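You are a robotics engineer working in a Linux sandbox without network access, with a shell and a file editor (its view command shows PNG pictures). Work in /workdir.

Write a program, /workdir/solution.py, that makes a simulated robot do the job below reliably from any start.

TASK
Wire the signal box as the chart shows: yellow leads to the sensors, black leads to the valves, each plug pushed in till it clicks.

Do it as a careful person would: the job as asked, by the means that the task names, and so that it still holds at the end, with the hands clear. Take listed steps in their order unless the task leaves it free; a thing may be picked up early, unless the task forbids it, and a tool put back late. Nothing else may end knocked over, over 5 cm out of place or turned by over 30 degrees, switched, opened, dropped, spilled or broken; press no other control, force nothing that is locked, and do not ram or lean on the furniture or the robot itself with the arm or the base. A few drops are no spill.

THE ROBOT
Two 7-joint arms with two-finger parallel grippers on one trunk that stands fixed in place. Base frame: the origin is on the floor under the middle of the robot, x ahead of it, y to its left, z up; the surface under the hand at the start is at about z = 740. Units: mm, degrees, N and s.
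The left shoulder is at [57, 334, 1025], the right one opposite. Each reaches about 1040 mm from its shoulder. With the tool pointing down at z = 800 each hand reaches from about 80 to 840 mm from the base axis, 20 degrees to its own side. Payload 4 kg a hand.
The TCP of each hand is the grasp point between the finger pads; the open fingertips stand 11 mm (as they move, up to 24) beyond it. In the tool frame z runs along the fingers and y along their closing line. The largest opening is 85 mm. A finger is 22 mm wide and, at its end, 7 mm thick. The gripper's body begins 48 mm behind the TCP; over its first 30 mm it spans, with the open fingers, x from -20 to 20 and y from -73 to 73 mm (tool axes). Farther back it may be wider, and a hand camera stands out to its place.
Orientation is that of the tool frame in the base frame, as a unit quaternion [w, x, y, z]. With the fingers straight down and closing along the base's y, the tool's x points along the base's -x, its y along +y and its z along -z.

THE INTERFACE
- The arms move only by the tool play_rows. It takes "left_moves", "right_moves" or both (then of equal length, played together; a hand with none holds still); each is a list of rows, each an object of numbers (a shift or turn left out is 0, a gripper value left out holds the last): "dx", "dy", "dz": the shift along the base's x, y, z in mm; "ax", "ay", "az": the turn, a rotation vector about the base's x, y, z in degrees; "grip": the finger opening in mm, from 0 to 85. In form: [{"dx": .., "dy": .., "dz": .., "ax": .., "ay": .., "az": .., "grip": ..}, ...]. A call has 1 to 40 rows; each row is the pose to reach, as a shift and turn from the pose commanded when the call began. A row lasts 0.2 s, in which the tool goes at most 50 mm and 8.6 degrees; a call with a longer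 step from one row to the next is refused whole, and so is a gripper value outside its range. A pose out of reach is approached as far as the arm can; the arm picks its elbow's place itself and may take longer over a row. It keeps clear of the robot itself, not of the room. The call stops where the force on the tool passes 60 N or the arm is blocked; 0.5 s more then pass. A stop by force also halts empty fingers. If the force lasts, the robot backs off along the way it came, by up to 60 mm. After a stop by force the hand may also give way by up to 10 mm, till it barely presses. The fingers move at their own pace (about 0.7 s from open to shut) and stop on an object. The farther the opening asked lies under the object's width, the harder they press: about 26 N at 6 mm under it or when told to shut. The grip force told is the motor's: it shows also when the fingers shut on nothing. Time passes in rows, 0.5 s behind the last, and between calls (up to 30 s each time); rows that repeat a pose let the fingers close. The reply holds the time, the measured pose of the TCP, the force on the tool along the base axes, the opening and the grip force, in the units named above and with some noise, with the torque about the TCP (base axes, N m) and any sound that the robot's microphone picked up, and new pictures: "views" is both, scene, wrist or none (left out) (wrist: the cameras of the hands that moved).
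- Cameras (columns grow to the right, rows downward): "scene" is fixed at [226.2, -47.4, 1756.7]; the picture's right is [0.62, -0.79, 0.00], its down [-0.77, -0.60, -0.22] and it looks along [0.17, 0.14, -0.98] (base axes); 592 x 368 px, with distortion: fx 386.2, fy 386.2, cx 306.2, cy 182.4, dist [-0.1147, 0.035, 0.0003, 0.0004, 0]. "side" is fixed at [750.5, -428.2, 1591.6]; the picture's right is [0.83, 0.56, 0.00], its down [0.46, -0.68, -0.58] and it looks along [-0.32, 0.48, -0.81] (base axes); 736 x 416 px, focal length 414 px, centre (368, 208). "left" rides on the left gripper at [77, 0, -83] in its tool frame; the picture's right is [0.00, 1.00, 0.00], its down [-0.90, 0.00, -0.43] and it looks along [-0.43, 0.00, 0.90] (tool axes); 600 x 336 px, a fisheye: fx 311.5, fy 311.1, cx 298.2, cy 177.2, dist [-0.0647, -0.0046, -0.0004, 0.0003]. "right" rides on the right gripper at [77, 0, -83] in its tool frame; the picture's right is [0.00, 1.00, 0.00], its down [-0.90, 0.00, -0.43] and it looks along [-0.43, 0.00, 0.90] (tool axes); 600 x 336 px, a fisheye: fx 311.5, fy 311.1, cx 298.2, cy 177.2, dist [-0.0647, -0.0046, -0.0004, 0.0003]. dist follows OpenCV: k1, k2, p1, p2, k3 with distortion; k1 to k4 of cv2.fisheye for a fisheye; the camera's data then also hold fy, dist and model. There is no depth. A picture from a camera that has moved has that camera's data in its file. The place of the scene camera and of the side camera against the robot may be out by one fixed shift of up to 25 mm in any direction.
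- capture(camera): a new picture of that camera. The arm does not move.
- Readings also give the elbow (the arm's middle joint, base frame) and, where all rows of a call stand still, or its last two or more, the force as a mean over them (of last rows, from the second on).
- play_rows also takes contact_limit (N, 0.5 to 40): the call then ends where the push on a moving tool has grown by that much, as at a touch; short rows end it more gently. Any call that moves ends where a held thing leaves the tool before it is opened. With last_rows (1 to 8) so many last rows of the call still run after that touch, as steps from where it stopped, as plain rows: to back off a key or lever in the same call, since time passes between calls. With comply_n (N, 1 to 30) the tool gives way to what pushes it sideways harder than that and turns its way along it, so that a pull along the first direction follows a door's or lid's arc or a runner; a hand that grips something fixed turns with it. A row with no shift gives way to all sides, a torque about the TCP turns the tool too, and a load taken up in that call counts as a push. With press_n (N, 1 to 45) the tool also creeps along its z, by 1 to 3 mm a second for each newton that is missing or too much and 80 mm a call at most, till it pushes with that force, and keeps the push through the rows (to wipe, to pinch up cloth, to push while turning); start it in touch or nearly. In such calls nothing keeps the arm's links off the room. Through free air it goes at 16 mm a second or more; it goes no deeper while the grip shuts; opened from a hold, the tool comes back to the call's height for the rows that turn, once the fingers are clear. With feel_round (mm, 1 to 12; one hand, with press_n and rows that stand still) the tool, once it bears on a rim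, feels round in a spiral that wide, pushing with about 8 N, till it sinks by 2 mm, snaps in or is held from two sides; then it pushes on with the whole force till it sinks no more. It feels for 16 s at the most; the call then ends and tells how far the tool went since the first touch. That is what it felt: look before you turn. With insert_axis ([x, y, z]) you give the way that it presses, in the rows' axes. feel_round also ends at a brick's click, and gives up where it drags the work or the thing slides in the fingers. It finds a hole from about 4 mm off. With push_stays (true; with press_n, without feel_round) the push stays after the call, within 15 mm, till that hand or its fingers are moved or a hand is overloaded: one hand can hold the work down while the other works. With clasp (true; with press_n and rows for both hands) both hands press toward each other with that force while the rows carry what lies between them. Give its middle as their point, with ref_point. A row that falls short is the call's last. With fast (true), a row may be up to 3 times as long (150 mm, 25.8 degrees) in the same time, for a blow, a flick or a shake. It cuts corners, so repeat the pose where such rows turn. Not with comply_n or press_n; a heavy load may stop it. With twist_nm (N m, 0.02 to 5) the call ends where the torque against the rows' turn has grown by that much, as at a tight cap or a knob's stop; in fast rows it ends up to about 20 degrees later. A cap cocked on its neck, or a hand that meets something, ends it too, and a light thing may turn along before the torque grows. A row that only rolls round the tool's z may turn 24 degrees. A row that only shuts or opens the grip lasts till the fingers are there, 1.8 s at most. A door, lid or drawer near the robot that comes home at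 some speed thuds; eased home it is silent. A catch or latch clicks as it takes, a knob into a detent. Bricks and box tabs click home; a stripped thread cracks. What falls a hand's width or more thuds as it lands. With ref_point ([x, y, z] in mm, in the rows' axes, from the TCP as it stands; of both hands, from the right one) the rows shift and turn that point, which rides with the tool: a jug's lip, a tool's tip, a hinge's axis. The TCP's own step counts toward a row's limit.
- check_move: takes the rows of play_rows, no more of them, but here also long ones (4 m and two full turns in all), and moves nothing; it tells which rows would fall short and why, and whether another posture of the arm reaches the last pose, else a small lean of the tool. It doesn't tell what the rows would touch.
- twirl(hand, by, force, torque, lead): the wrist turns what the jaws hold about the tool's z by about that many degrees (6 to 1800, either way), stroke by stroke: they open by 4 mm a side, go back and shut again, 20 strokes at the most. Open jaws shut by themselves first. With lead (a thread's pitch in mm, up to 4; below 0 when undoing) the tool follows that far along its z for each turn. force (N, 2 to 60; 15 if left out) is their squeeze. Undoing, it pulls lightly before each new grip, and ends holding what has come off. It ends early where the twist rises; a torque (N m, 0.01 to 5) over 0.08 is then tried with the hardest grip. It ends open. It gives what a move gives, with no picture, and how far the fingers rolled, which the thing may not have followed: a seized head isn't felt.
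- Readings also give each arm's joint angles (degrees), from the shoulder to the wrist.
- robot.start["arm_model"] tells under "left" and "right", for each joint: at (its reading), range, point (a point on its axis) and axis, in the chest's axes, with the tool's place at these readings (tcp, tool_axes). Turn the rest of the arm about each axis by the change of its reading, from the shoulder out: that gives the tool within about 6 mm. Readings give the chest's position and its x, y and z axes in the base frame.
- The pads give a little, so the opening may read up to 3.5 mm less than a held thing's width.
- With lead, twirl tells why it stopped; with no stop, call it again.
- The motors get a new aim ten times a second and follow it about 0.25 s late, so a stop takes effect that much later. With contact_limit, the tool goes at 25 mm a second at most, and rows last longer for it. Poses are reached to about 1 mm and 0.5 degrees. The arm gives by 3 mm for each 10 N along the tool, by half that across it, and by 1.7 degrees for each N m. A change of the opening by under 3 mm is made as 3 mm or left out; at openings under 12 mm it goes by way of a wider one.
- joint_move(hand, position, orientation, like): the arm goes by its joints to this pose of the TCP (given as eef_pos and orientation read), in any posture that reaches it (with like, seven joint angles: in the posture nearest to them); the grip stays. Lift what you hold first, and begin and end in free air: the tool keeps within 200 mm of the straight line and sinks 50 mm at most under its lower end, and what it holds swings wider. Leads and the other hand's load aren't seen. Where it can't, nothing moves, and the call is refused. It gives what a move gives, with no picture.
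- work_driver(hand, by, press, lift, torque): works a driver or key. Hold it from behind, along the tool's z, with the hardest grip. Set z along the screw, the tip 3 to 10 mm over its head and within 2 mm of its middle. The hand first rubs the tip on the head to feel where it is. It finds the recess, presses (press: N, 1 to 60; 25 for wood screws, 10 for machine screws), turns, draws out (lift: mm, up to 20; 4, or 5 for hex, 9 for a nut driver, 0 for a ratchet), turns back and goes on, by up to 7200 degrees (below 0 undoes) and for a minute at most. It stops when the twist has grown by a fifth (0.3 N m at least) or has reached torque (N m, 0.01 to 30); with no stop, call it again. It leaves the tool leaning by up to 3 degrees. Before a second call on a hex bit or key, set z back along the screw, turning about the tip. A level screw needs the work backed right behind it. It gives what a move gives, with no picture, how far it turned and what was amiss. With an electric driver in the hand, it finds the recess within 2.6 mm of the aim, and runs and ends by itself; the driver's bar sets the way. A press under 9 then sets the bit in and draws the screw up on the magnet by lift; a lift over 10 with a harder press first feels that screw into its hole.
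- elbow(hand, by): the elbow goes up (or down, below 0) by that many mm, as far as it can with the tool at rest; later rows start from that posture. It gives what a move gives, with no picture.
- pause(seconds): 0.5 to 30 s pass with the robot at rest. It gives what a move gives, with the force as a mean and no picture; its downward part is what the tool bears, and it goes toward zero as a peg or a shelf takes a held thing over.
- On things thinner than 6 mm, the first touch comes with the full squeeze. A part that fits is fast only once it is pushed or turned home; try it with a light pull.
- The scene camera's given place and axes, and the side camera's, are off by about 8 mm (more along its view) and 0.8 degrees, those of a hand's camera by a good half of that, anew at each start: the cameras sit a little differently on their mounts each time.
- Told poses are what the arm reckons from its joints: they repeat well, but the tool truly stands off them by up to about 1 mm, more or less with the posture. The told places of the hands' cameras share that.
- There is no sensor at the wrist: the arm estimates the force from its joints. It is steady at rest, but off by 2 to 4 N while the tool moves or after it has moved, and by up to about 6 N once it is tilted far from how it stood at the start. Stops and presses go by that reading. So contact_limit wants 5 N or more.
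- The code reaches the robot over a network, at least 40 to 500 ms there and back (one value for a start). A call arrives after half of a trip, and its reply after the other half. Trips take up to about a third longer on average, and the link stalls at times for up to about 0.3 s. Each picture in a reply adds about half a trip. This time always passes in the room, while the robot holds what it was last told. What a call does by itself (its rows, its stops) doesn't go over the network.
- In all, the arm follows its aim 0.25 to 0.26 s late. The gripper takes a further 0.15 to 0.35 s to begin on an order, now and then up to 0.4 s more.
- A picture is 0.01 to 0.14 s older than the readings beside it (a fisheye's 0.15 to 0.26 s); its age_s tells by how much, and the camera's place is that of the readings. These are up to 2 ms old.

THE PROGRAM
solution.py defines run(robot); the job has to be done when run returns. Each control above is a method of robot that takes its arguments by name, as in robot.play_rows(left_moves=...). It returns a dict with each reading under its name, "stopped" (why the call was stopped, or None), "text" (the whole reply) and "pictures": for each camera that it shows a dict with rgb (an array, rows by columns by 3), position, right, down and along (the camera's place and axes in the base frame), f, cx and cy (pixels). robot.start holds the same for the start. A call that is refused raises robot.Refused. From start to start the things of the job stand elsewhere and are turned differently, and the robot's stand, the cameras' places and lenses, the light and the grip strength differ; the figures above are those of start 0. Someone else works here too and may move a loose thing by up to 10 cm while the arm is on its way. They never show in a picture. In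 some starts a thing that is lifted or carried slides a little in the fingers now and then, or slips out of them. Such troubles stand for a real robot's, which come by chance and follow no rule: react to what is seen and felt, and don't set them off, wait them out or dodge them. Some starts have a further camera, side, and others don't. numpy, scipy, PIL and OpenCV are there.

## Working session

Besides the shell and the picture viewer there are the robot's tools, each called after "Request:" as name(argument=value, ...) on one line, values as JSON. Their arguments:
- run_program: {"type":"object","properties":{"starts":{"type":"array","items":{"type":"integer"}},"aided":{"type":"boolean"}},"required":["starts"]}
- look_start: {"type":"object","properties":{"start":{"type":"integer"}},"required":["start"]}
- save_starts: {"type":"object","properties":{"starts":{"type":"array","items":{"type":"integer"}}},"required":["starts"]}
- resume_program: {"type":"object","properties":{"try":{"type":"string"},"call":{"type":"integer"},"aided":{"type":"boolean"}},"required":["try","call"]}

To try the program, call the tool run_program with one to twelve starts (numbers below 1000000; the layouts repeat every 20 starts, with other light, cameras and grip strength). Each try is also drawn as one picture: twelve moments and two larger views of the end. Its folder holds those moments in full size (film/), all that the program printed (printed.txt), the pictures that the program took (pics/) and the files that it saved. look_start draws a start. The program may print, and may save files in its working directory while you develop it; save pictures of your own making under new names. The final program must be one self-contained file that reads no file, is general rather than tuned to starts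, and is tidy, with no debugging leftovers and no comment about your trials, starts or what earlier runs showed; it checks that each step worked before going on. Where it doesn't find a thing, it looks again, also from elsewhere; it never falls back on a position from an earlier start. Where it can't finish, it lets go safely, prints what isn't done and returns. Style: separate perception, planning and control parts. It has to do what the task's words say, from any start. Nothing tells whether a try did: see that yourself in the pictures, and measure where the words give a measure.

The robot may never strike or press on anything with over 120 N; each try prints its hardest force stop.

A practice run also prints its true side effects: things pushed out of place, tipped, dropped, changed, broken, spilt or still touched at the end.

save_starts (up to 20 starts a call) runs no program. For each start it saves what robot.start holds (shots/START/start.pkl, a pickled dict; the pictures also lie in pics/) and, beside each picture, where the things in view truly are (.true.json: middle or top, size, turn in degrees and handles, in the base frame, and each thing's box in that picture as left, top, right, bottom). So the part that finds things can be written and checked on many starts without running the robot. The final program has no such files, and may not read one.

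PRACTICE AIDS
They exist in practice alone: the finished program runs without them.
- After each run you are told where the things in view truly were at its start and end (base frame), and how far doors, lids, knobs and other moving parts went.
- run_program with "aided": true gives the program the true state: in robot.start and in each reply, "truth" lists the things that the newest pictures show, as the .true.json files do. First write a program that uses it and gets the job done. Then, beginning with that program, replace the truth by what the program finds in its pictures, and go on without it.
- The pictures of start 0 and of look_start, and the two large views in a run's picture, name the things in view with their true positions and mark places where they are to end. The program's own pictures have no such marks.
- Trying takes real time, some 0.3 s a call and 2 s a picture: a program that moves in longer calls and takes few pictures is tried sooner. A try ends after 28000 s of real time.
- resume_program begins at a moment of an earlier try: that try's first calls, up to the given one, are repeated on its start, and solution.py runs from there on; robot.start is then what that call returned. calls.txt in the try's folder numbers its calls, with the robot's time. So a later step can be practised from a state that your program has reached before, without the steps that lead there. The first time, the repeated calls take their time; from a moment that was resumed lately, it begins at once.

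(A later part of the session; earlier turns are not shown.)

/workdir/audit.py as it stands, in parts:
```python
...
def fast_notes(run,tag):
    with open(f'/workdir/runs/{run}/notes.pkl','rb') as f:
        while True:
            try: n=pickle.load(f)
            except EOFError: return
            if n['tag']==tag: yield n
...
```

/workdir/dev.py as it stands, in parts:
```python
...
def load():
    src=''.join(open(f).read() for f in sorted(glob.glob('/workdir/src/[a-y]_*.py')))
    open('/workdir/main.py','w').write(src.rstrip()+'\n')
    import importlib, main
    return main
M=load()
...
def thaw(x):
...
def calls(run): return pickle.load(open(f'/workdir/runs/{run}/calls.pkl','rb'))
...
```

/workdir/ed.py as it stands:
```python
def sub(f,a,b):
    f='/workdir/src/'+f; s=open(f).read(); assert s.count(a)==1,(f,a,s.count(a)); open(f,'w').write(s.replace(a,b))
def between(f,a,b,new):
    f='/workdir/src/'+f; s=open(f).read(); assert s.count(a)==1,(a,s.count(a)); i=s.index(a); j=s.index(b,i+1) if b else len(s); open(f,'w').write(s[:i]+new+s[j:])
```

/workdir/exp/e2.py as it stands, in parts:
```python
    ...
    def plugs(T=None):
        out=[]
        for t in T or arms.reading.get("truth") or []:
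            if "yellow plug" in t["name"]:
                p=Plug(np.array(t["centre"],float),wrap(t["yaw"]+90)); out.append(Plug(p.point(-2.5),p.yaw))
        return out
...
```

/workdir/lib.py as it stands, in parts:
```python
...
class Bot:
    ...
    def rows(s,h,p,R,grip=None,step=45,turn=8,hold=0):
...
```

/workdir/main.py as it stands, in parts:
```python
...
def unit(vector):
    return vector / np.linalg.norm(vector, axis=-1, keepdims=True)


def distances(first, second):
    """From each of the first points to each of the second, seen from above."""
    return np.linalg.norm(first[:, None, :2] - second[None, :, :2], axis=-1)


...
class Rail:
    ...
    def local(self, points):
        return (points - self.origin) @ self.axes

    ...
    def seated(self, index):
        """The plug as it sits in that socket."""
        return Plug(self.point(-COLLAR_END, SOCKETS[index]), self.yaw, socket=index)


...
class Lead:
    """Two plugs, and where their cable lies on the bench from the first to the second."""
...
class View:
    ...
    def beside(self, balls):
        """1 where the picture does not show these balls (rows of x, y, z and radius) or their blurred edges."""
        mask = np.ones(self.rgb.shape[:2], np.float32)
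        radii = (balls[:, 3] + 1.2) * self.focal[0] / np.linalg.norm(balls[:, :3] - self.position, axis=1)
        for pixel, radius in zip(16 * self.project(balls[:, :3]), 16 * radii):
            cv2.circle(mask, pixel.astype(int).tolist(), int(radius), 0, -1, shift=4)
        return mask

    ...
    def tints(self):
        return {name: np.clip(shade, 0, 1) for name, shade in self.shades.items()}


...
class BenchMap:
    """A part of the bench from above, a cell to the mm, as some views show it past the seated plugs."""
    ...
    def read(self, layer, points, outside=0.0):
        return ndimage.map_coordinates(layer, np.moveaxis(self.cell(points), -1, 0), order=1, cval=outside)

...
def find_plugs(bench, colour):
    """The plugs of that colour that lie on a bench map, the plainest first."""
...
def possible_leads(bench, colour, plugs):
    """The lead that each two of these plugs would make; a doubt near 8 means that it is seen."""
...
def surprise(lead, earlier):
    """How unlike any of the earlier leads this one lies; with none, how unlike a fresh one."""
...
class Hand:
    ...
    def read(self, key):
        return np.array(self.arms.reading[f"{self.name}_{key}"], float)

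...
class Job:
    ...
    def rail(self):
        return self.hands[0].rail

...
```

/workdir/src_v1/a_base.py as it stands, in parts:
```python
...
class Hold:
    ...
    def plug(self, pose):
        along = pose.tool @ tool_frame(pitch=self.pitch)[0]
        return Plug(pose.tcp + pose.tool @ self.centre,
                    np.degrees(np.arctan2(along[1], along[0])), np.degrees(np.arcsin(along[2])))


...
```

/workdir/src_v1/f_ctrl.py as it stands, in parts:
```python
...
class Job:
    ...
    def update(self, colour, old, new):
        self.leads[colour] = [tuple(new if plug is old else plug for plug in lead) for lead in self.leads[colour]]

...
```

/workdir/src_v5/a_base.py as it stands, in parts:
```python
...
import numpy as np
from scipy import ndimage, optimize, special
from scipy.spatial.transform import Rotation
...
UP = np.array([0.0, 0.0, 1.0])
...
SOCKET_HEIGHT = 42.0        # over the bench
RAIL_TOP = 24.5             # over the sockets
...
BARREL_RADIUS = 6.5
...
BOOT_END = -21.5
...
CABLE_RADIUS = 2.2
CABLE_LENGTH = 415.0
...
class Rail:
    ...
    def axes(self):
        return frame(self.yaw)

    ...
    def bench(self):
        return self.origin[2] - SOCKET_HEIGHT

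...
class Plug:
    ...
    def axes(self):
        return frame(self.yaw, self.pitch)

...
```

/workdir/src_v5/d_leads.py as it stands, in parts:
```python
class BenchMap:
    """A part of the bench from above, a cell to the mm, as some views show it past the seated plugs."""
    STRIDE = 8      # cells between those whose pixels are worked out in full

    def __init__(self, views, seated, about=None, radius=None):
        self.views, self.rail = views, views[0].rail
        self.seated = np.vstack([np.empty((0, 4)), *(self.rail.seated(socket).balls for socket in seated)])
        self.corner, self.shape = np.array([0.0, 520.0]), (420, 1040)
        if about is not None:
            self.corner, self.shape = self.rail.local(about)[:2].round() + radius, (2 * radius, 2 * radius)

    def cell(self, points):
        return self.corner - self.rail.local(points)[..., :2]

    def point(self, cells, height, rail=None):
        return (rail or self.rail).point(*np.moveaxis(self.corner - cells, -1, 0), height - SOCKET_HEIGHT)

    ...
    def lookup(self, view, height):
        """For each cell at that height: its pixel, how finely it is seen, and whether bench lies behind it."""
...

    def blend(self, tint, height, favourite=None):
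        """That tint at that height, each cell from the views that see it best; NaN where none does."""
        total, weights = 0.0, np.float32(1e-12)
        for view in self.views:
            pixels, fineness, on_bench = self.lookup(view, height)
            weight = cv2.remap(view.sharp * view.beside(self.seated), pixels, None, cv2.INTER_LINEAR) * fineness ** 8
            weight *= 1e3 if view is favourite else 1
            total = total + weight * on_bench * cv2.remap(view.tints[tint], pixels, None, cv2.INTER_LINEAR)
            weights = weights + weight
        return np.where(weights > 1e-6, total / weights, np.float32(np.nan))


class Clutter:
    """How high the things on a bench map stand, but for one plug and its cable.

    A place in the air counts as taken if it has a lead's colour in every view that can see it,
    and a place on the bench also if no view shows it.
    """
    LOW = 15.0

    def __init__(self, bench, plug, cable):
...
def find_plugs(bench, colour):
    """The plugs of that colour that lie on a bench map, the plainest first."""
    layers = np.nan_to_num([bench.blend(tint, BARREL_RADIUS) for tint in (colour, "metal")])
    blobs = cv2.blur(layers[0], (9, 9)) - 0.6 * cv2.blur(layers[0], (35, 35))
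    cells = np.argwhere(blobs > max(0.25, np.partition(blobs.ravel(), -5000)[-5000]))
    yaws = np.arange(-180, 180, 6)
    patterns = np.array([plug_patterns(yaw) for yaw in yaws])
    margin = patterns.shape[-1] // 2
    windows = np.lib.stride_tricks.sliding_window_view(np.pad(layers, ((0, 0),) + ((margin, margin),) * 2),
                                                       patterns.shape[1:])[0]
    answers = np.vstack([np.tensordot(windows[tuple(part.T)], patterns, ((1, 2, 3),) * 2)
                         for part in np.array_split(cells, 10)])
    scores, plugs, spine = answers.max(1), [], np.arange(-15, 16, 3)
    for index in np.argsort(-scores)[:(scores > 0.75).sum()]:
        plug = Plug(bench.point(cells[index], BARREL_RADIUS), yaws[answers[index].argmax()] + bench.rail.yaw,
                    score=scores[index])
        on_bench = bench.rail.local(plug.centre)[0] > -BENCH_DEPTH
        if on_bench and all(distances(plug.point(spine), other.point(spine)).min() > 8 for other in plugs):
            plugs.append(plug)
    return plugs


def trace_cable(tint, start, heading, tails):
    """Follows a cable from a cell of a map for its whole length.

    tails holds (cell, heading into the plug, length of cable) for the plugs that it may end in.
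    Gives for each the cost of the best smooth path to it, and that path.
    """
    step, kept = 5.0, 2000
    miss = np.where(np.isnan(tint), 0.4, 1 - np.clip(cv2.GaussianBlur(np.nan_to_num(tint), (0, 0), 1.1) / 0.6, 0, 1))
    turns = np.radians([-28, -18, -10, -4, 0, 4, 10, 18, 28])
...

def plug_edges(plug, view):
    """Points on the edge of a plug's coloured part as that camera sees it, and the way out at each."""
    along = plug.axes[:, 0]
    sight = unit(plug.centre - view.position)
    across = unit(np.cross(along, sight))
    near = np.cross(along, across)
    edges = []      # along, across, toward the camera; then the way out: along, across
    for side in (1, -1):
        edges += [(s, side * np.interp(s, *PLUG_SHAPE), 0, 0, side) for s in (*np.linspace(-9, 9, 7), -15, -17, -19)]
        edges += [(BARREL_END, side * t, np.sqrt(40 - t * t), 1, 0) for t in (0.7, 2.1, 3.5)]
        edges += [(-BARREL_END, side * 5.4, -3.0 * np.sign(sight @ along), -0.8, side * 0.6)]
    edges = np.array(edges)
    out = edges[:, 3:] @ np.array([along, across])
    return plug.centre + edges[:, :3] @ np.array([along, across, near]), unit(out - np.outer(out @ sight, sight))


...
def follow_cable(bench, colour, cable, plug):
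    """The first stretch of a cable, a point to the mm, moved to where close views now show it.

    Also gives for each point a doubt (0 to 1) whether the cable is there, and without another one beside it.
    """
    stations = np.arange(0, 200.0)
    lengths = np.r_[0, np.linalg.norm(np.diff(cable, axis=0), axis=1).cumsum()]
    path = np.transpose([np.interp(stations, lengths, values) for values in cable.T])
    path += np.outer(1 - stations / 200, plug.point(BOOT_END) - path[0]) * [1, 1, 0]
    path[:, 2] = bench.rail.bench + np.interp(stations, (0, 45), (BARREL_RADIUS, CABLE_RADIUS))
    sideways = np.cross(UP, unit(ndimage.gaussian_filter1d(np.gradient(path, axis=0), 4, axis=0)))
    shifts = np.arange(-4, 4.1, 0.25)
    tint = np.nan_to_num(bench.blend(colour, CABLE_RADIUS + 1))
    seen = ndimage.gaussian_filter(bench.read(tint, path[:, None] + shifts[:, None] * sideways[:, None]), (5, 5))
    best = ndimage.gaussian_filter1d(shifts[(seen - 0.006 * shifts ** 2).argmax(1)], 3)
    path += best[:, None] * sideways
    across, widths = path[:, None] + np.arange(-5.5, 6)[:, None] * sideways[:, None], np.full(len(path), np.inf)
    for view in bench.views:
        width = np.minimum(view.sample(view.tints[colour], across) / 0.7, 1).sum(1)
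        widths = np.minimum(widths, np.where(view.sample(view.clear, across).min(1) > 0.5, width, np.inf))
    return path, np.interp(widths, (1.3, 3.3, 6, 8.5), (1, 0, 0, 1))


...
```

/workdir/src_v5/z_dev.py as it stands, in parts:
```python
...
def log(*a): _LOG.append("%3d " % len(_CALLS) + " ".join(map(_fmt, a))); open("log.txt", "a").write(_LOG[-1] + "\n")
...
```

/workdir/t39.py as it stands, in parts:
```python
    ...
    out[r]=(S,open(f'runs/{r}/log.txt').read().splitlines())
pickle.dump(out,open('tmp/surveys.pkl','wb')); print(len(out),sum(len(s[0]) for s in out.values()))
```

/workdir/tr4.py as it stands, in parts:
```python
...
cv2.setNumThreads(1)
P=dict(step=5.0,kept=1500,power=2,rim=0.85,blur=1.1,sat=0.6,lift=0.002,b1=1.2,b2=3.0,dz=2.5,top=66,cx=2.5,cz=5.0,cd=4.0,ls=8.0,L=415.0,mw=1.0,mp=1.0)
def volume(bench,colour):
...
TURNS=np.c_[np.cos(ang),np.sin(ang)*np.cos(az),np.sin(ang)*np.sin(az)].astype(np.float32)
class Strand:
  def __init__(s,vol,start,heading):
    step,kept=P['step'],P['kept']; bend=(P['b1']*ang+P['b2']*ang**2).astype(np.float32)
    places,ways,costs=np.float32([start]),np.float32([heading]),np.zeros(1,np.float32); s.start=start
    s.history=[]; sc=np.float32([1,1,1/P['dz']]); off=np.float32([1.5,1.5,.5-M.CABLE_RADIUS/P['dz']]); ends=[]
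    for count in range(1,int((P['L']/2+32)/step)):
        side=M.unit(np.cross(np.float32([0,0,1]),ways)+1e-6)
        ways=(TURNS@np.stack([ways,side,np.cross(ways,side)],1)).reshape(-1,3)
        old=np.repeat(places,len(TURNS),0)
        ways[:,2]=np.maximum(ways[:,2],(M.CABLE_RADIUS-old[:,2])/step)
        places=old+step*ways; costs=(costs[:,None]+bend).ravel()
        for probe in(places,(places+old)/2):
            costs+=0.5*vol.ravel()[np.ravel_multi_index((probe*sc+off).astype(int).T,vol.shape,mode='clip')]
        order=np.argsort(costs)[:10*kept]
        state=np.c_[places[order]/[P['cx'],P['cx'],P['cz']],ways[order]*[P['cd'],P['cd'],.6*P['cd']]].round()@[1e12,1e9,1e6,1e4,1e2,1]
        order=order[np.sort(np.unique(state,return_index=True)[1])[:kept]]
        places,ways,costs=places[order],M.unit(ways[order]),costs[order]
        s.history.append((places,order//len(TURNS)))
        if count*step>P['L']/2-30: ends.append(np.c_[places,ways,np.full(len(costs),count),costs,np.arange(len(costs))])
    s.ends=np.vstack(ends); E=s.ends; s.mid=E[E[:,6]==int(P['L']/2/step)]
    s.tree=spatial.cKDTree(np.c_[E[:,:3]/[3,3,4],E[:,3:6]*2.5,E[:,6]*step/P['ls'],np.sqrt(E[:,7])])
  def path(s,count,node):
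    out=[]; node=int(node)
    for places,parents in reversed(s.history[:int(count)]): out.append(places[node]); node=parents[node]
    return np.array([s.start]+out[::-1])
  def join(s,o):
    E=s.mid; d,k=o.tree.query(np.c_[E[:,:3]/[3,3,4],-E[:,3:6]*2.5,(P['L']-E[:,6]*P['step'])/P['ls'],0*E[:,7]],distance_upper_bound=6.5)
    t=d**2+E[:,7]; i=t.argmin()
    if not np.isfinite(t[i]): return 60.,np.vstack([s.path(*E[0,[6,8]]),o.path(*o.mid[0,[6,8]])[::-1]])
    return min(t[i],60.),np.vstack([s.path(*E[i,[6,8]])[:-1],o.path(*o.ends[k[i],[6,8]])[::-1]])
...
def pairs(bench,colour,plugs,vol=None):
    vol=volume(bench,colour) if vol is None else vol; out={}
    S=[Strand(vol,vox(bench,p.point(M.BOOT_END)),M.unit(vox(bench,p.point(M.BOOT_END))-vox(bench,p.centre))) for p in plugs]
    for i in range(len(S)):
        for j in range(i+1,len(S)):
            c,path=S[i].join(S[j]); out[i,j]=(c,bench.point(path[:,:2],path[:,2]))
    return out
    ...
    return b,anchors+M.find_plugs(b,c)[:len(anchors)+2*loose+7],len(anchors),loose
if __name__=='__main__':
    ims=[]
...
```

```bash
cd /workdir; cat > t42.py <<'E'
# cache 2D and 3D pair costs for the surveys that follow an action on that colour
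from tr4 import *
from audit import fast_notes
import os,re
part=int(sys.argv[1]); os.makedirs('tmp/pc',exist_ok=True); P['kept']=2000
D=pickle.load(open('tmp/surveys.pkl','rb'))
for r in [r for r in sorted(D) if r[:3]>='015'][part::2]:
    if os.path.exists(f'tmp/pc/{r}.pkl'): continue
    L=[l.split() for l in D[r][1] if l.split()[0].isdigit()]; out=[]; last=None; prev=[]
    for n in fast_notes(r,'survey'):
        acts=[l for l in L if last is not None and last<=int(l[0])<n['call']]; last=n['call']; old=thaw(n['leads'])
        cols={w for l in acts if l[1] in('STEP','AFTER') for w in l[2:4] if w in M.COLOURS}; moved=any(l[1] in('width',) for l in acts)
        for c in cols if moved else ():
            S=n['seated']; taken=[S&set(w.sockets) for w in W if w.colour==c]
            if sum(len(t)<2 for t in taken)<2: continue
            V=thaw(n['views'][:8]); rail=V[0].rail; b=M.BenchMap(V,S); loose=sum(2-len(t) for t in taken)
            seat=[rail.seated(s) for t in taken for s in sorted(t)]; plugs=seat+M.find_plugs(b,c)[:loose+4]
            R3=pairs(b,c,plugs); anch=[p for p in plugs if p.socket is None or {p.socket} in taken]
            R2={tuple(sorted(plugs.index(p) for p in l.plugs)):(l.doubt,l.cable) for l in M.possible_leads(b,c,anch)}
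            out.append(dict(run=r,call=n['call'],colour=c,nv=len(V),rail=rail,seated=S,plugs=plugs,R3=R3,R2=R2,chosen=[l for l in old if l.colour==c],prev=[l for l in prev if l.colour==c],acts=acts))
        prev=old
    pickle.dump(out,open(f'tmp/pc/{r}.pkl','wb')); print(r,len(out),flush=True)
E
export OMP_NUM_THREADS=1 OPENBLAS_NUM_THREADS=1; (python t42.py 0 > tmp/pc0.txt 2>&1 &) ; sleep 3; python t42.py 1 > tmp/pc1.txt 2>&1; sleep 60; cat tmp/pc0.txt tmp/pc1.txt
```

```text
Still running in the background as job /tmp/bash_jobs.1000/32c14774e7dd (pid 7292).
```

```bash
cd /workdir; cat tmp/pc0.txt tmp/pc1.txt
```

```text
015_start22 11
015_start25 9
015_start27 10
015_start30 12
015_start32 9
015_start34 10
016_start36 9
016_start38 8
016_start40 8
016_start43 8
016_start46 8
015_start24 11
015_start26 10
015_start28 9
015_start31 10
015_start33 12
015_start35 9
016_start37 12
016_start39 10
016_start41 10
```

```bash
cd /workdir; cat > t43.py <<'E'
from tr4 import *
import os,itertools
def load():
    C=[c for f in sorted(os.listdir('tmp/pc')) for c in pickle.load(open('tmp/pc/'+f,'rb'))]; out=[]
    for c in C:
        pl=c['plugs']; ix=lambda p:min(range(len(pl)),key=lambda i:np.linalg.norm(pl[i].centre-p.centre))
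        c['true']=[tuple(sorted(map(ix,l.plugs))) for l in c['chosen']]
        c['fin']=[tuple(sorted(ix(c['rail'].seated(s)) for s in w.sockets)) for w in W if w.colour==c['colour'] and set(w.sockets)<=c['seated']]
        if c['run']=='017_start10004' and c['colour']=='black' and c['call']>=343:
            if c['call']>343: continue
            u=sorted(i for t in c['true'] for i in t); c['true']=[(u[0],u[1]),(u[2],u[3])]
        u=[i for t in c['true']+c['fin'] for i in t]
        if len(set(u))!=len(u) or len(u)!=(8 if c['colour']=='yellow' else 6) or any(np.linalg.norm(pl[ix(p)].centre-p.centre)>8 for l in c['chosen'] for p in l.plugs): print('skip',c['run'],c['call']); continue
        for l in c['prev']: l.drift=2.0
        st=[a for a in c['acts'] if a[1] in('STEP','AFTER')][-1]; txt=' '.join(st); pos=np.array(txt[txt.index('[')+1:txt.index(']')].split(),float)
        l,p=min(((l,p) for l in c['prev'] for p in l.plugs),key=lambda x:np.linalg.norm(c['rail'].local(x[1].centre)[:2]-pos)); l.drift=25.0
        se=[int(a[2]) for a in c['acts'] if a[1]=='SEATED']; c['new']=se[-1] if se else None; c['moved']=p
        if se: l.plugs=tuple(c['rail'].seated(se[-1]) if q is p else q for q in l.plugs)
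        out.append(c)
    return out
def matchings(u):
    if not u: yield (); return
    for k in range(1,len(u)):
        for m in matchings(u[1:k]+u[k+1:]): yield ((u[0],u[k]),)+m
def ov2(a,b): return max((M.distances(a,b).min(1)<3.5).sum()-12,0)/5
def ov3(a,b,r=2.5):
    bb=np.vstack([b[:-1]+(b[1:]-b[:-1])*t for t in(0,.25,.5,.75)]); return (np.linalg.norm((a[:,None]-bb[None])*[1,1,.5],axis=-1).min(1)<r).sum()
if __name__=='__main__':
  C=load(); rows=[]
  for c in C:
    pl=c['plugs']; u=sorted(i for t in c['true'] for i in t); T=tuple(sorted(c['true']))
    def feats(m):
        H=sum(M.surprise(M.Lead('',(pl[i],pl[j]),None),c['prev']) for i,j in m); R2,R3=c['R2'],c['R3']; pr=list(itertools.combinations(m,2))
        return np.array([H,sum(min(R2[k][0],25) for k in m),sum(ov2(R2[a][1],R2[b][1]) for a,b in pr),sum(min(R3[k][0],30) for k in m),
            sum(ov3(R3[a][1],R3[b][1]) for a,b in pr),sum(ov3(R3[a][1],R3[b][1]) for a in m for b in c['fin'])])
    ft=feats(T); F=np.array([feats(m)-ft for m in matchings(u) if m!=T and all(pl[j].socket is None for i,j in m)])
    if len(F): rows.append((c['run'],c['call'],c['colour'],c['nv'],ft,F))
  pickle.dump(rows,open('tmp/rows.pkl','wb'))
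  for name,w in dict(hist=[1,0,0,0,0,0],i2=[0,1,0,0,0,0],i2o=[0,1,1,0,0,0],i3=[0,0,0,1,0,0],i3o=[0,0,0,1,.2,0],i3of=[0,0,0,1,.2,.2],i3OF=[0,0,0,1,.4,.4],old=[1,1,1,0,0,0],new=[1,0,0,1,.2,.2],NEW=[1,0,0,1,.4,.4]).items():
    m=np.array([(x[5]@w).min() for x in rows]); print(name,len(m),np.sort(m)[:14].round(1),np.percentile(m,[10,25,50]).round(1))
  for x in sorted(rows,key=lambda x:min((x[5]@[1,1,1,0,0,0]).min(),(x[5]@[1,0,0,1,.3,.3]).min()))[:14]:
    print(*x[:4],x[4].round(0),x[5][(x[5]@[1,1,1,0,0,0]).argmin()].round(1)[:3],x[5][(x[5]@[1,0,0,1,.3,.3]).argmin()].round(1)[[0,3,4,5]])
E
sleep 560; cat tmp/pc0.txt tmp/pc1.txt | wc -l
```

```text
32
```

```bash
cd /workdir; cat tmp/pc0.txt tmp/pc1.txt | wc -l; python t43.py 2>&1 | cut -c1-200
```

```text
36
skip 016_start44 267
skip 016_start44 297
skip 017_start10004 137
hist 347 [-5.2 -0.9 -0.3  0.   0.   0.   0.1  0.2  0.2  0.8  1.3  1.6  2.6  3. ] [ 5.6  9.1 13.4]
i2 347 [-8.6 -2.2 -1.8 -0.1  0.   0.1  0.4  0.6  0.6  0.7  1.3  1.4  1.5  1.6] [ 4.3 13.6 27.3]
i2o 347 [-3.4 -0.3  0.   0.1  0.2  0.2  0.3  0.4  0.6  0.7  1.1  1.1  1.6  1.7] [ 5.  13.8 27.4]
i3 347 [-0.   0.3  0.8  0.8  0.8  1.   1.   1.4  1.6  1.6  1.9  2.2  2.3  2.4] [ 9.3 22.8 33.9]
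i3o 347 [0.  0.4 0.8 1.  1.  1.8 1.8 1.8 2.  2.1 2.1 2.2 2.5 2.7] [ 9.9 24.4 34. ]
i3of 347 [0.  0.4 0.8 1.  1.  1.8 1.8 2.  2.1 2.1 2.2 2.2 2.5 2.7] [ 9.9 25.7 34.1]
i3OF 347 [-0.8 -0.8 -0.   1.   1.   1.4  1.6  1.6  1.9  2.3  2.4  2.8  2.8  3. ] [10.  28.2 34.4]
old 347 [0.2 0.6 1.2 2.7 2.9 3.3 3.9 4.1 4.8 5.  5.3 7.5 7.8 8.3] [14.2 26.5 40.6]
new 347 [2.3 3.4 4.8 4.9 4.9 5.2 5.5 5.6 5.8 6.5 7.1 8.6 9.4 9.5] [18.7 39.6 47.6]
NEW 347 [2.7 2.8 3.4 3.8 4.1 4.1 4.5 5.2 6.3 6.3 6.6 7.  8.6 9.5] [18.5 41.5 47.7]
017_start3008 167 black 8 [26. 27.  2. 42.  2.  0.] [-0.9  2.7 -1.6] [-0.9 28.4 -2.   0. ]
015_start24 134 black 8 [21. 29. 10. 46. 55.  0.] [ 0.9  9.5 -9.8] [  0.9   8.  -12.    0. ]
017_start10004 343 black 8 [14. 25.  0. 30.  1.  3.] [ 3.7 -8.5  6. ] [3.7 1.4 2.  2. ]
016_start44 151 yellow 8 [18. 20.  0. 34.  3.  3.] [0.2 2.5 0. ] [0.2 1.6 2.  0. ]
016_start44 319 black 8 [16. 16.  0. 22.  7.  9.] [0.3 2.6 0. ] [ 0.3  5.5 -5.   0. ]
017_start10004 295 black 8 [ 4. 15.  0. 24.  6. 13.] [0.9 3.  0. ] [ 0.9  3.1 -3.   0. ]
015_start24 212 black 4 [31. 21.  1. 38. 21.  0.] [3.1 0.  0.2] [3.1 0.3 9.  0. ]
017_start10004 158 black 8 [18. 17.  0. 24.  7. 12.] [0.3 3.8 0. ] [ 0.3  5.4 -4.   0. ]
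015_start24 176 black 8 [ 5. 15.  0. 23.  8.  6.] [0.2 4.5 0. ] [ 0.2  5.  -2.   0. ]
015_start32 92 black 8 [19. 22.  0. 35.  8.  0.] [ 4.7 -0.1  0.4] [ 4.7 -0.   4.   0. ]
016_start44 173 yellow 8 [ 0. 19.  4. 33. 21.  0.] [ 5.3  0.6 -0.6] [ 5.3  0.8 -2.   0. ]
015_start25 91 yellow 4 [17. 30.  0. 48. 37.  0.] [4.1 4.1 3.8] [  4.1  11.2 -30.    0. ]
015_start24 46 yellow 8 [12. 29.  5. 46.  6.  0.] [ 7.1  1.5 -0.4] [ 7.1  0.8 -4.   0. ]
015_start31 47 black 8 [16. 22.  4. 33.  6.  0.] [ 5.1  4.  -1.6] [ 5.1  5.9 -2.   0. ]
```

```bash
cd /workdir; cat > t44.py <<'E'
from t43 import *
C=load(); rows=[]; L=[]
for c in C:
    pl=c['plugs']; R3=c['R3']; u=sorted(i for t in c['true']+c['fin'] for i in t); T=tuple(sorted(c['true']+c['fin']))
    L+=[(R3[k][0],len(R3[k][1])*5-5,sum(pl[i].socket is not None for i in k)) for k in T]
    new=[t for t in c['fin'] if c['new'] in(pl[t[0]].socket,pl[t[1]].socket)]
    if not new: continue
    keep=[t for t in c['fin'] if t not in new]
    from functools import lru_cache
    ov=lru_cache(None)(lambda a,b:ov3(R3[a][1],R3[b][1]))
    f=lambda m:np.array([sum(min(R3[k][0],30) for k in m),sum(ov(a,b) for a,b in itertools.combinations(m,2))])
    F=np.array([f(m)-f(T) for m in matchings(u) if new[0] not in m and all(t in m for t in keep)])
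    rows.append(((F@[1,.2]).min().round(1),c['run'],c['call'],c['colour']))
rows.sort(); print(len(rows),np.percentile([r[0] for r in rows],[10,25,50]).round(1)); print(*rows[:10],sep='\n')
L=np.array(L)
for k in range(3): a=L[L[:,2]==k]; print(k,len(a),'cost',np.percentile(a[:,0],[10,50,75,90,97,99,100]).round(1),'len',np.percentile(a[:,1],[1,10,50,90,99]))
# curvature by station
K=[]
for c in C:
    for k in c['true']+c['fin']:
        cost,p=c['R3'][k]
        if cost<17:
            s=np.r_[0,np.linalg.norm(np.diff(p,axis=0),axis=1).cumsum()]; q=np.transpose([np.interp(np.linspace(0,s[-1],22),s,v) for v in p.T]); d=M.unit(np.diff(q,axis=0))
            a=np.degrees(np.arccos(np.clip((d[1:]*d[:-1]).sum(1),-1,1))); K+=[a,a[::-1]]
print(np.percentile(K,[10,50,90,99],axis=0)[:,:10].round(0))
E
python t44.py 2>&1 | cut -c1-200
```

```text
skip 016_start44 267
skip 016_start44 297
skip 017_start10004 137
111 [16.4 24.5 31.6]
(np.float64(0.4), '015_start24', 231, 'black')
(np.float64(2.3), '016_start39', 147, 'black')
(np.float64(3.0), '017_start11013', 179, 'black')
(np.float64(3.1), '016_start53', 146, 'black')
(np.float64(4.6), '017_start3008', 203, 'black')
(np.float64(6.0), '016_start41', 158, 'black')
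(np.float64(9.8), '017_start2005', 111, 'yellow')
(np.float64(10.5), '015_start25', 111, 'yellow')
(np.float64(12.6), '015_start31', 73, 'black')
(np.float64(15.7), '015_start33', 205, 'black')
0 651 cost [10.3 11.5 12.7 13.9 15.8 18.5 24.4] len [410. 415. 415. 420. 420.]
1 243 cost [10.6 12.1 13.5 16.2 17.7 19.3 60. ] len [410. 415. 415. 420. 420.]
2 354 cost [12.8 14.1 15.3 18.3 21.3 22.7 60. ] len [410. 415. 415. 415. 420.]
[[ 2.  0.  0.  0.  0.  0.  1.  2. 17. 29.]
 [ 8.  5.  4.  4.  4.  4.  6.  9. 30. 43.]
 [14. 13. 10. 10. 10. 11. 12. 18. 38. 53.]
 [22. 19. 16. 16. 16. 18. 19. 25. 44. 59.]]
```

```bash
cd /workdir; python - <<'E'
s=open('tr4.py').read()
s=s.replace("mw=1.0,mp=1.0)","mw=1.0,mp=1.0,rest=0.0,b3=1.2,half=42.0,t0=5.0)")
s=s.replace("        side=M.unit(np.cross(np.float32([0,0,1]),ways)+1e-6)\n","""        side=M.unit(np.cross(np.float32([0,0,1]),ways)+1e-6)
        if P['rest']:
            m=np.interp(abs(count*step-P['L']/2),(P['half']-12,P['half']+12),(1,0)); e=abs(ang-m*np.radians(P['rest']))
            bend=((P['b1']+(P['b3']-P['b1'])*max(m,np.interp(count*step,(10,40),(.7,0))))*e+P['b2']*e**2).astype(np.float32)
""")
open('tr4.py','w').write(s)
E
cat > t45.py <<'E'
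# hard cases, re-traced with other parameters
from t43 import *
from functools import lru_cache
from audit import fast_notes
def margins(c,R3):
    pl=c['plugs']; u=sorted(i for t in c['true']+c['fin'] for i in t); T=tuple(sorted(c['true']+c['fin']))
    new=[t for t in c['fin'] if c['new'] in(pl[t[0]].socket,pl[t[1]].socket)]; keep=[t for t in c['fin'] if t not in new]
    ov=lru_cache(None)(lambda a,b:ov3(R3[a][1],R3[b][1]))
    f=lambda m:np.array([sum(min(R3[k][0],45) for k in m),sum(ov(a,b) for a,b in itertools.combinations(m,2))])
    return np.array([f(m)-f(T) for m in matchings(u) if m!=T and all(t in m for t in keep)]),[R3[k][0] for k in T]
if not os.path.exists('tmp/hard.pkl'):
    H=[]
    for c in load():
        if (margins(c,c['R3'])[0]@[1,.2]).min()<6.5:
            n=next(n for n in fast_notes(c['run'],'survey') if n['call']==c['call']); c['views']=n['views'][:8]; H.append(c)
    pickle.dump(H,open('tmp/hard.pkl','wb')); print(len(H)); sys.exit()
H=pickle.load(open('tmp/hard.pkl','rb')); P0=dict(P)
for var in sys.argv[1:]:
    P.update(P0)
    for a in var.split(','):
        if '=' in a: k,v=a.split('='); P[k]=type(P[k])(v)
    F=[];TC=[]; t0=time.time()
    for c in H:
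        b=M.BenchMap(thaw(c['views']),c['seated']); u=sorted(i for t in c['true']+c['fin'] for i in t)
        R=pairs(b,c['colour'],[c['plugs'][i] for i in u]); f,tc=margins(c,{(u[i],u[j]):v for (i,j),v in R.items()}); F.append(f); TC+=tc
    print(var,'%.1fs'%((time.time()-t0)/len(H)),'true',np.percentile(TC,[10,50,90,97,100]).round(1))
    for w in(0,.2,.4):
        m=np.array([(f@[1,w]).min() for f in F]); print('  ',w,np.sort(m)[:7].round(1),np.percentile(m,[25,50,75]).round(1),'loss',*['%.2f'%(1/(1+np.exp(m/s))).sum() for s in(1,2)],flush=True)
    pickle.dump(F,open('tmp/F_%s.pkl'%var,'wb'))
E
export OMP_NUM_THREADS=1 OPENBLAS_NUM_THREADS=1; python t45.py | tail -1; (python t45.py base > tmp/v0.txt &); python t45.py rest=10,b1=3.5,b3=1.5; cat tmp/v0.txt
```

```text
35
rest=10,b1=3.5,b3=1.5 3.2s true [ 8.  10.3 15.7 60.  60. ]
   0 [-21.9  -4.5  -4.5  -1.   -0.1   0.3   0.3] [1.3 2.6 8.9] loss 6.77 8.62
   0.2 [-24.7  -3.5  -1.5  -0.    0.3   0.7   0.8] [1.3 2.6 8.3] loss 5.90 7.94
   0.4 [-27.5  -2.5  -0.2   0.6   1.    1.    1.2] [1.5 3.1 8.5] loss 5.07 7.44Traceback (most recent call last):
  File "/workdir/t45.py", line 2, in <module>
    from t43 import *
  File "/workdir/t43.py", line 1, in <module>
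    from tr4 import *
  File "/workdir/tr4.py", line 63, in <module>
    W=[M.Wire('yellow',s) for s in((0,5),(1,7),(2,4),(3,6))]+[M.Wire('black',s) for s in((9,11),(10,12),(8,13))]
       ^^^^^^
AttributeError: module 'main' has no attribute 'Wire'
```

```bash
cd /workdir; python - <<'E'
s=open('dev.py').read()
s=s.replace("    open('/workdir/main.py','w').write(src.rstrip()+'\\n')\n","    if open('/workdir/main.py').read()!=src.rstrip()+'\\n': open('/workdir/main.py','w').write(src.rstrip()+'\\n')\n")
open('dev.py','w').write(s)
E
export OMP_NUM_THREADS=1 OPENBLAS_NUM_THREADS=1; (python t45.py base sat=0.85 sat=0.85,mw=2 mp=0.6 > tmp/v0.txt 2>&1 &); python t45.py rest=10,b1=1.2,b3=1.2 rest=10,b1=2.5,b3=1.5,mw=2,sat=0.8 b1=0.3,b2=8 power=4; sleep 20; cat tmp/v0.txt
```

```text
rest=10,b1=1.2,b3=1.2 3.2s true [ 5.7  7.  11.3 12.6 60. ]
   0 [-29.9  -0.    0.    0.1   0.2   0.6   0.7] [1.1 2.8 3.8] loss 5.68 9.03
   0.2 [-32.5  -2.6   0.2   0.4   0.4   1.    1.1] [1.5 3.  4. ] loss 5.35 8.41
   0.4 [-35.1  -5.2  -0.9  -0.2   0.2   0.4   1.1] [1.7 2.9 4.8] loss 5.76 8.51
rest=10,b1=2.5,b3=1.5,mw=2,sat=0.8 3.5s true [15.3 21.4 31.4 36.3 44.1]
   0 [-7.  -0.5 -0.1  0.6  0.7  1.   1.1] [1.5 3.3 5.1] loss 4.71 7.61
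   0.2 [-4.6 -1.1  0.3  0.5  0.6  0.9  1.4] [2.2 4.1 6.5] loss 4.20 6.48
   0.4 [-2.2 -1.9 -1.7 -0.1  0.2  0.7  1.4] [2.2 4.3 6.8] loss 4.84 6.56
b1=0.3,b2=8 3.9s true [10.3 11.8 14.9 17.2 20.8]
   0 [-1.4 -0.1 -0.1  0.1  0.8  1.1  1.4] [2.1 3.1 5. ] loss 4.25 7.20
   0.2 [-2.6 -0.3  0.   0.7  0.8  1.4  1.5] [2.4 3.6 5.1] loss 3.90 6.70
   0.4 [-3.8 -3.7 -0.8  0.2  0.2  0.3  1.4] [2.3 3.4 4.9] loss 5.04 7.47
power=4 4.5s true [10.8 12.4 15.4 17.4 20.1]
   0 [-1.1 -0.   0.4  0.5  1.1  1.1  1.2] [1.9 3.  4.6] loss 4.05 7.15
   0.2 [-0.6 -0.4 -0.3  0.7  0.9  1.3  1.3] [1.4 3.7 5.2] loss 4.11 6.86
   0.4 [-3.4 -1.2  0.1  0.4  0.5  0.5  0.7] [1.3 3.3 5.8] loss 5.17 7.48
base 3.1s true [10.5 11.7 15.2 17.1 18.4]
   0 [0.2 0.6 0.6 0.8 0.9 1.  1.1] [1.7 2.8 3.8] loss 3.80 7.59
   0.2 [-0.7 -0.2  0.2  0.4  0.5  0.8  1. ] [1.8 3.1 4.4] loss 4.25 7.27
   0.4 [-3.2 -2.5 -0.4  0.1  0.2  0.3  0.9] [1.  3.1 5.4] loss 5.68 8.07
sat=0.85 3.5s true [15.5 19.8 26.2 27.4 33.3]
   0 [-0.3  0.3  0.7  0.8  1.1  1.1  1.1] [2.1 3.8 5. ] loss 3.29 6.29
   0.2 [-0.1  0.3  1.1  1.6  1.6  1.8  2.6] [2.9 4.3 5.8] loss 2.22 4.89
   0.4 [-1.3  0.9  1.1  1.4  2.   2.4  2.5] [2.7 4.8 7.5] loss 2.20 4.55
sat=0.85,mw=2 3.9s true [19.5 28.3 40.6 44.4 56.1]
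   0 [-6.4 -0.5  0.   0.1  0.4  0.6  1.2] [1.6 3.4 4.9] loss 4.99 7.91
   0.2 [-2.4 -1.1 -0.5  0.   0.2  0.6  1.5] [1.8 3.6 5.2] loss 4.72 7.04
   0.4 [-2.3 -1.2 -0.5  0.   0.4  0.6  1.3] [1.6 4.  5.4] loss 4.76 6.95
mp=0.6 4.4s true [14.6 16.5 20.8 23.  25.2]
   0 [0.1 0.3 0.5 0.6 0.7 0.7 1.1] [2.  3.2 4.2] loss 3.79 7.15
   0.2 [-0.   0.3  0.3  0.5  0.7  0.7  0.8] [1.6 3.6 5.4] loss 3.90 6.78
   0.4 [-2.5 -0.6 -0.5  0.3  0.4  0.7  0.7] [1.6 4.3 5.3] loss 4.87 7.25
```

```bash
cd /workdir; python - <<'E'
s=open('tr4.py').read()
s=s.replace("t0=5.0)","t0=5.0,crowd=0.0,cc=10.0,pre=10)")
s=s.replace("order=np.argsort(costs)[:10*kept]","order=np.argsort(costs)[:P['pre']*kept]")
s=s.replace("order=order[np.sort(np.unique(state,return_index=True)[1])[:kept]]","""order=order[ranks(state)==0]
        order=order[np.argsort(costs[order]+P['crowd']*ranks((places[order]/P['cc']).round()@[1e6,1e3,1]))[:kept]]""")
s=s.replace("class Strand:","""def ranks(keys):
    order=np.argsort(keys,kind='stable'); return (np.arange(len(keys))-np.searchsorted(keys[order],keys[order]))[np.argsort(order)]
class Strand:""")
open('tr4.py','w').write(s)
E
export OMP_NUM_THREADS=1 OPENBLAS_NUM_THREADS=1; (python t45.py sat=0.85,crowd=0.1,pre=31,kept=1000 sat=0.85,crowd=0.25,pre=31,kept=1000 sat=1.0,crowd=0.1,pre=31,kept=1000 > tmp/v0.txt 2>&1 &); python t45.py sat=0.85,crowd=0.1,pre=31,kept=1000,b1=0.6,b2=7  sat=0.85,crowd=0.1,pre=31,kept=1000,rest=10,b1=2.5,b3=1.5 sat=0.85,crowd=0.1,pre=31,kept=1000,power=4; sleep 10; cat tmp/v0.txt
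```

```text
sat=0.85,crowd=0.1,pre=31,kept=1000,b1=0.6,b2=7 4.8s true [16.2 21.3 26.9 29.1 34.2]
   0 [-0.5  0.   0.5  1.3  1.4  1.5  1.7] [2.4 4.2 5.8] loss 2.84 5.56
   0.2 [-1.  -0.5  0.6  1.   1.3  1.7  1.9] [2.5 4.6 5.6] loss 2.97 5.34
   0.4 [-5.2 -3.7  0.6  0.9  1.2  1.5  2.2] [2.4 4.3 6.4] loss 3.64 5.99
sat=0.85,crowd=0.1,pre=31,kept=1000,rest=10,b1=2.5,b3=1.5 5.3s true [13.9 18.2 24.1 26.6 29.5]
   0 [-0.4 -0.1  0.7  0.7  0.8  1.   1.6] [2.1 3.6 5.9] loss 3.43 6.17
   0.2 [-0.4 -0.2  0.5  0.7  1.5  1.6  1.7] [2.2 4.3 7.1] loss 3.09 5.52
   0.4 [-1.4 -0.4  0.1  0.3  0.9  1.1  1.2] [2.4 4.2 7.5] loss 3.73 5.80
sat=0.85,crowd=0.1,pre=31,kept=1000,power=4 5.2s true [16.1 20.3 25.9 27.2 33.4]
   0 [-0.2 -0.1  0.3  0.8  0.9  1.5  1.9] [2.3 3.6 4.7] loss 3.30 6.46
   0.2 [-1.   0.4  1.1  1.3  1.5  2.1  2.3] [2.6 3.6 6.1] loss 2.65 5.55
   0.4 [-3.2 -0.   0.7  0.7  1.9  2.1  2.1] [2.4 4.3 6. ] loss 3.06 5.58
sat=0.85,crowd=0.1,pre=31,kept=1000 5.1s true [15.7 20.5 26.2 27.3 32.9]
   0 [0.1 0.1 0.6 0.7 0.7 0.8 1.1] [1.8 3.3 4.5] loss 3.72 6.93
   0.2 [0.1 0.3 1.  1.1 1.3 1.3 1.5] [1.9 3.4 6.3] loss 3.07 6.13
   0.4 [-2.5 -1.3 -0.5  0.1  0.9  0.9  1.2] [1.8 3.7 6.8] loss 4.72 7.01
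sat=0.85,crowd=0.25,pre=31,kept=1000 5.1s true [15.8 20.7 26.  27.8 32.9]
   0 [0.3 0.6 0.8 1.1 1.4 1.7 2. ] [2.1 4.4 5.9] loss 2.47 5.41
   0.2 [-2.2  0.7  0.9  1.4  1.7  1.8  2.2] [2.4 4.3 7.4] loss 2.60 5.07
   0.4 [-6.4 -2.5  0.3  1.4  1.7  1.7  2.1] [2.5 4.8 8.4] loss 3.41 5.52
sat=1.0,crowd=0.1,pre=31,kept=1000 5.2s true [24.7 29.9 35.9 37.2 43.8]
   0 [-2.5 -0.3  0.2  0.3  1.   1.3  1.3] [1.7 3.3 5.3] loss 4.27 7.09
   0.2 [-1.9 -0.5  0.9  1.   1.5  1.8  1.9] [2.1 3.1 5.1] loss 3.64 6.63
   0.4 [-5.9 -4.9 -1.7  0.6  1.4  1.5  1.7] [2.  3.7 5.1] loss 4.74 7.35
```

```bash
cd /workdir; cat > t46.py <<'E'
from dev import *
from audit import fast_notes
import os,re,collections
tab=collections.Counter(); fin=collections.Counter()
for r in sorted(os.listdir('runs')):
    if r[:3] not in sys.argv[1:] or r.endswith('2005'): continue
    C=calls(r); n=list(fast_notes(r,'inspect'))[-1]; rail=thaw(n['views'][0]['rail']); face=round((rail.origin[0]-2)/10)*10+2; y0=round(rail.origin[1]/10)*10
    H=collections.defaultdict(list)
    for k,x in enumerate(C):
        for t in x.get('truth') or []:
            if 'plug' in t['name'] and abs(t['centre'][2]-782)<2.5 and face-24<t['centre'][0]:
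                H[int(np.argmin(abs(M.SOCKETS+y0-t['centre'][1])))].append((k+1,int(face-15-t['centre'][0])))
    for s,h in H.items(): fin[h[-1][1]]+=1
    for l in open(f'runs/{r}/log.txt'):
        if 'AGAIN' in l:
            k,_,s,g,_=l.split(); h=H.get(int(s))
            if h: tab[g,[d for c,d in h if c<=int(k)][-1],h[-1][1]]+=1
for k in sorted(tab): print('est, true before, after',k,tab[k])
print(fin)
E
python t46.py 017; python t46.py 015 016; python - <<'E'
from t43 import *
C=load(); Z=[]
for c in C:
    for k in c['true']:
        if all(c['plugs'][i].socket is None for i in k): Z.append(c['R3'][k][1][[5,10,20,30,40],2]-c['rail'].bench)
print(np.percentile(Z,[50,75,90,97,99],axis=0).round(1))
E
```

```text
est, true before, after ('0.50', 0, 0) 16
est, true before, after ('0.50', 1, 0) 9
est, true before, after ('0.50', 2, 0) 1
est, true before, after ('1.00', 0, 0) 5
est, true before, after ('1.00', 1, 0) 5
est, true before, after ('1.50', 0, 0) 1
est, true before, after ('1.50', 1, 0) 2
est, true before, after ('2.00', 2, 0) 1
Counter({0: 102, 1: 8})
Counter({0: 176, 1: 59, 2: 6})
skip 016_start44 267
skip 016_start44 297
skip 017_start10004 137
[[ 5.7  2.2  2.2  2.2  2.2]
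 [ 6.5  4.2  2.2  2.6  2.8]
 [ 6.5  6.5  3.5  3.7  4.5]
 [ 6.5  6.5  6.5  6.7  7.4]
 [ 7.4  7.3  9.1  9.1 14. ]]
```

```bash
cd /workdir; cat > tmp/e1.py <<'E'
from ed import *
f='d_leads.py'
sub(f,'''    STRIDE = 8      # cells between those whose pixels are worked out in full
''','''    STRIDE = 8      # cells between those whose pixels are worked out in full
    LEVEL = 2.5     # between the layers of a volume, the lowest of which runs through cables that lie on the bench
''')
between(f,'    def blend(self','class Clutter','''    def read_volume(self, volume, points):
        levels = (points[:, 2] - self.rail.bench - CABLE_RADIUS) / self.LEVEL
        return ndimage.map_coordinates(volume, [levels.clip(0), *self.cell(points).T], order=1)

    def blend(self, tint, height):
        """That tint at that height, each cell from the views that see it best."""
        total, weights = 0.0, np.float32(1e-7)
        for view in self.views:
            pixels, fineness, on_bench = self.lookup(view, height)
            weight = cv2.remap(view.sharp * view.beside(self.seated), pixels, None, cv2.INTER_LINEAR) * fineness ** 8
            total = total + weight * on_bench * cv2.remap(view.tints[tint], pixels, None, cv2.INTER_LINEAR)
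            weights = weights + weight
        return total / weights

    def volume(self, colour):
        """Layers that tell how far all views agree on a cable of that colour at each place: up to 1, 0.6 if unseen."""
        heights = np.arange(CABLE_RADIUS, SOCKET_HEIGHT + RAIL_TOP, self.LEVEL)
        sums = np.tile(np.float32([0.006, 0.01]), (len(heights), *self.shape, 1))
        for view in self.views:
            pixels, fineness, on_bench = self.lookup(view, 0.0)
            tint, weight = (cv2.remap(layer, pixels, None, cv2.INTER_LINEAR)
                            for layer in (view.tints[colour], view.sharp ** 0.25 * view.beside(self.seated)))
            weight *= fineness ** 2 * on_bench
            plan = np.dstack([weight * np.minimum(cv2.GaussianBlur(tint, (0, 0), 1.1) / 0.8, 1), weight])
            # What the camera sees on the bench may be higher up, and then nearer to the place under the camera.
            ahead, left, up = view.rail.local(view.position)
            for layer, part in zip(sums, heights / (up + SOCKET_HEIGHT)):
                shrink = np.c_[(1 - part) * np.eye(2), part * (self.corner - [ahead, left])[::-1]]
                layer += cv2.warpAffine(plan, shrink, self.shape[::-1])
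        return sums[..., 0] / sums[..., 1]


''')
sub(f,'layers = np.nan_to_num([bench.blend(tint, BARREL_RADIUS) for tint in (colour, "metal")])','layers = np.array([bench.blend(tint, BARREL_RADIUS) for tint in (colour, "metal")])')
between(f,'def trace_cable','def plug_edges','''def ranks(rows):
    """For each row of whole numbers, how many rows before it are the same."""
    keys = rows @ 2000.0 ** -np.arange(rows.shape[1])
    order = np.argsort(keys, kind="stable")
    return (np.arange(len(keys)) - np.searchsorted(keys[order], keys[order]))[np.argsort(order)]


class Strand:
    """The smooth ways that a cable may take from a plug to its own middle, by a beam search through a volume."""
    STEP, KEPT = 5.0, 1000
    HALF = int(CABLE_LENGTH / 2 / STEP)
    BENDS, SWINGS = np.radians([(bend, swing) for bend, gap in ((0, 360), (5, 60), (11, 45), (19, 45), (29, 45))
                                for swing in range(0, 360, gap)]).T

    def __init__(self, bench, volume, plug):
        turns = np.c_[np.cos(self.BENDS), np.sin(self.BENDS)[:, None] * np.c_[np.cos(self.SWINGS), np.sin(self.SWINGS)]]
        places, ways, costs = plug.point(BOOT_END)[None], -plug.axes[None, :, 0], np.zeros(1)
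        self.beams = [(places, ways, costs, [0])]
        for _ in range(self.HALF + 6):
            across = unit(np.cross(UP, ways) + 1e-6)
            ways = (turns @ np.stack([ways, across, np.cross(ways, across)], 1)).reshape(-1, 3)
            starts = np.repeat(places, len(turns), 0)
            heights = starts[:, 2] - bench.rail.bench - CABLE_RADIUS
            ways[:, 2] = np.maximum(ways[:, 2], -heights / self.STEP)
            places = starts + self.STEP * ways
            seen = (bench.read_volume(volume, places) + bench.read_volume(volume, (starts + places) / 2)) / 2
            costs = (costs[:, None] + self.BENDS + 5 * self.BENDS ** 2).ravel() + 0.9 - seen + heights / 500
            kept = self.prune(places, ways, costs)
            places, ways, costs = places[kept], unit(ways[kept]), costs[kept]
            self.beams.append((places, ways, costs, kept // len(turns)))

    def prune(self, places, ways, costs):
        """The cheapest ways, but for doubles, and not too many at one place lest they crowd out other branches."""
        kept = np.argsort(costs)
        kept = kept[ranks(np.c_[places / [2.5, 2.5, 5], (ways * [4, 4, 2.4]).round() @ [1, 9, 81]][kept].round()) == 0]
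        return kept[np.argsort(costs[kept] + 0.2 * ranks((places[kept] / 10).round()))[:self.KEPT]]

    def path(self, count, node):
        points = []
        for places, _, _, parents in self.beams[count::-1]:
            points.append(places[node])
            node = parents[node]
        return np.array(points[::-1])

    @cached_property
    def ends(self):
        """Its ways of about half a cable's length: the count and node of each, and a tree for finding them."""
        counts = range(self.HALF - 5, self.HALF + 7)
        nodes = [(count, node) for count in counts for node in range(len(self.beams[count][0]))]
        return nodes, spatial.KDTree(np.vstack([
            np.c_[places / [3, 3, 4], 2.5 * ways, np.full(len(costs), count * self.STEP / 8), np.sqrt(costs + 5)]
            for count, (places, ways, costs, _) in zip(counts, self.beams[counts[0]:])]))

    def join(self, other):
        """The cost and the path of the best cable that the two halves make together; of their best ways, if none."""
        (places, ways, costs, _), (nodes, tree) = self.beams[self.HALF], other.ends
        rest = np.full(len(costs), (CABLE_LENGTH - self.HALF * self.STEP) / 8)
        # The square of a distance in the tree is the cost of the misfit plus that of the other half.
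        misfits, matches = tree.query(np.c_[places / [3, 3, 4], -2.5 * ways, rest, 0 * rest], distance_upper_bound=6.5)
        totals = costs + misfits ** 2 - 5
        best = totals.argmin()
        if totals[best] > 40:
            return 40.0, np.vstack([self.path(self.HALF, 0), other.path(self.HALF, 0)[::-1]])
        return totals[best], np.vstack([self.path(self.HALF, best)[:-1], other.path(*nodes[matches[best]])[::-1]])


def possible_leads(bench, colour, plugs):
    """The lead that each two of these plugs would make; a doubt near 8 means that it is seen."""
    volume = bench.volume(colour)
    strands = {plug: Strand(bench, volume, plug) for plug in plugs}
    joints = {(first, second): strands[first].join(strands[second]) for first, second in itertools.combinations(plugs, 2)}
    return [Lead(colour, pair, cable, cost) for pair, (cost, cable) in joints.items()]


''')
sub('a_base.py','from scipy import ndimage, optimize, special','from scipy import ndimage, optimize, spatial, special')
sub(f,'tint = np.nan_to_num(bench.blend(colour, CABLE_RADIUS + 1))','tint = bench.blend(colour, CABLE_RADIUS + 1)')
E
PYTHONPATH=. python tmp/e1.py
cat > t47.py <<'E'
from t43 import *
from functools import lru_cache
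src=open('t45.py').read(); exec(src[src.index('def margins'):src.index('if not os.path')])
H=pickle.load(open('tmp/hard.pkl','rb')); F=[];TC=[]; t0=time.time(); tv=0
for c in H:
    b=M.BenchMap(thaw(c['views']),c['seated']); u=sorted(i for t in c['true']+c['fin'] for i in t); pl=c['plugs']
    R={(pl.index(l.plugs[0]),pl.index(l.plugs[1])):(l.doubt,l.cable) for l in M.possible_leads(b,c['colour'],[pl[i] for i in u])}; f,tc=margins(c,R); F.append(f); TC+=tc
print('%.1fs'%((time.time()-t0)/len(H)),'true',np.percentile(TC,[10,50,90,97,100]).round(1))
for w in(0,.2,.4):
    m=np.array([(f@[1,w]).min() for f in F]); print('  ',w,np.sort(m)[:7].round(1),np.percentile(m,[25,50,75]).round(1),'loss',*['%.2f'%(1/(1+np.exp(m/s))).sum() for s in(1,2)],flush=True)
E
export OMP_NUM_THREADS=1 OPENBLAS_NUM_THREADS=1; python t47.py
```

```text
6.7s true [ 7.3 10.9 16.  18.7 23.6]
   0 [-0.3 -0.2  0.3  0.4  0.9  1.5  1.7] [2.7 4.2 6.1] loss 3.06 5.56
   0.2 [-0.   0.3  0.5  0.6  0.9  1.5  1.9] [2.9 4.6 7.4] loss 2.70 5.08
   0.4 [-0.4  0.1  0.3  1.4  1.5  2.1  2.1] [2.6 4.6 7.7] loss 2.62 5.04
```

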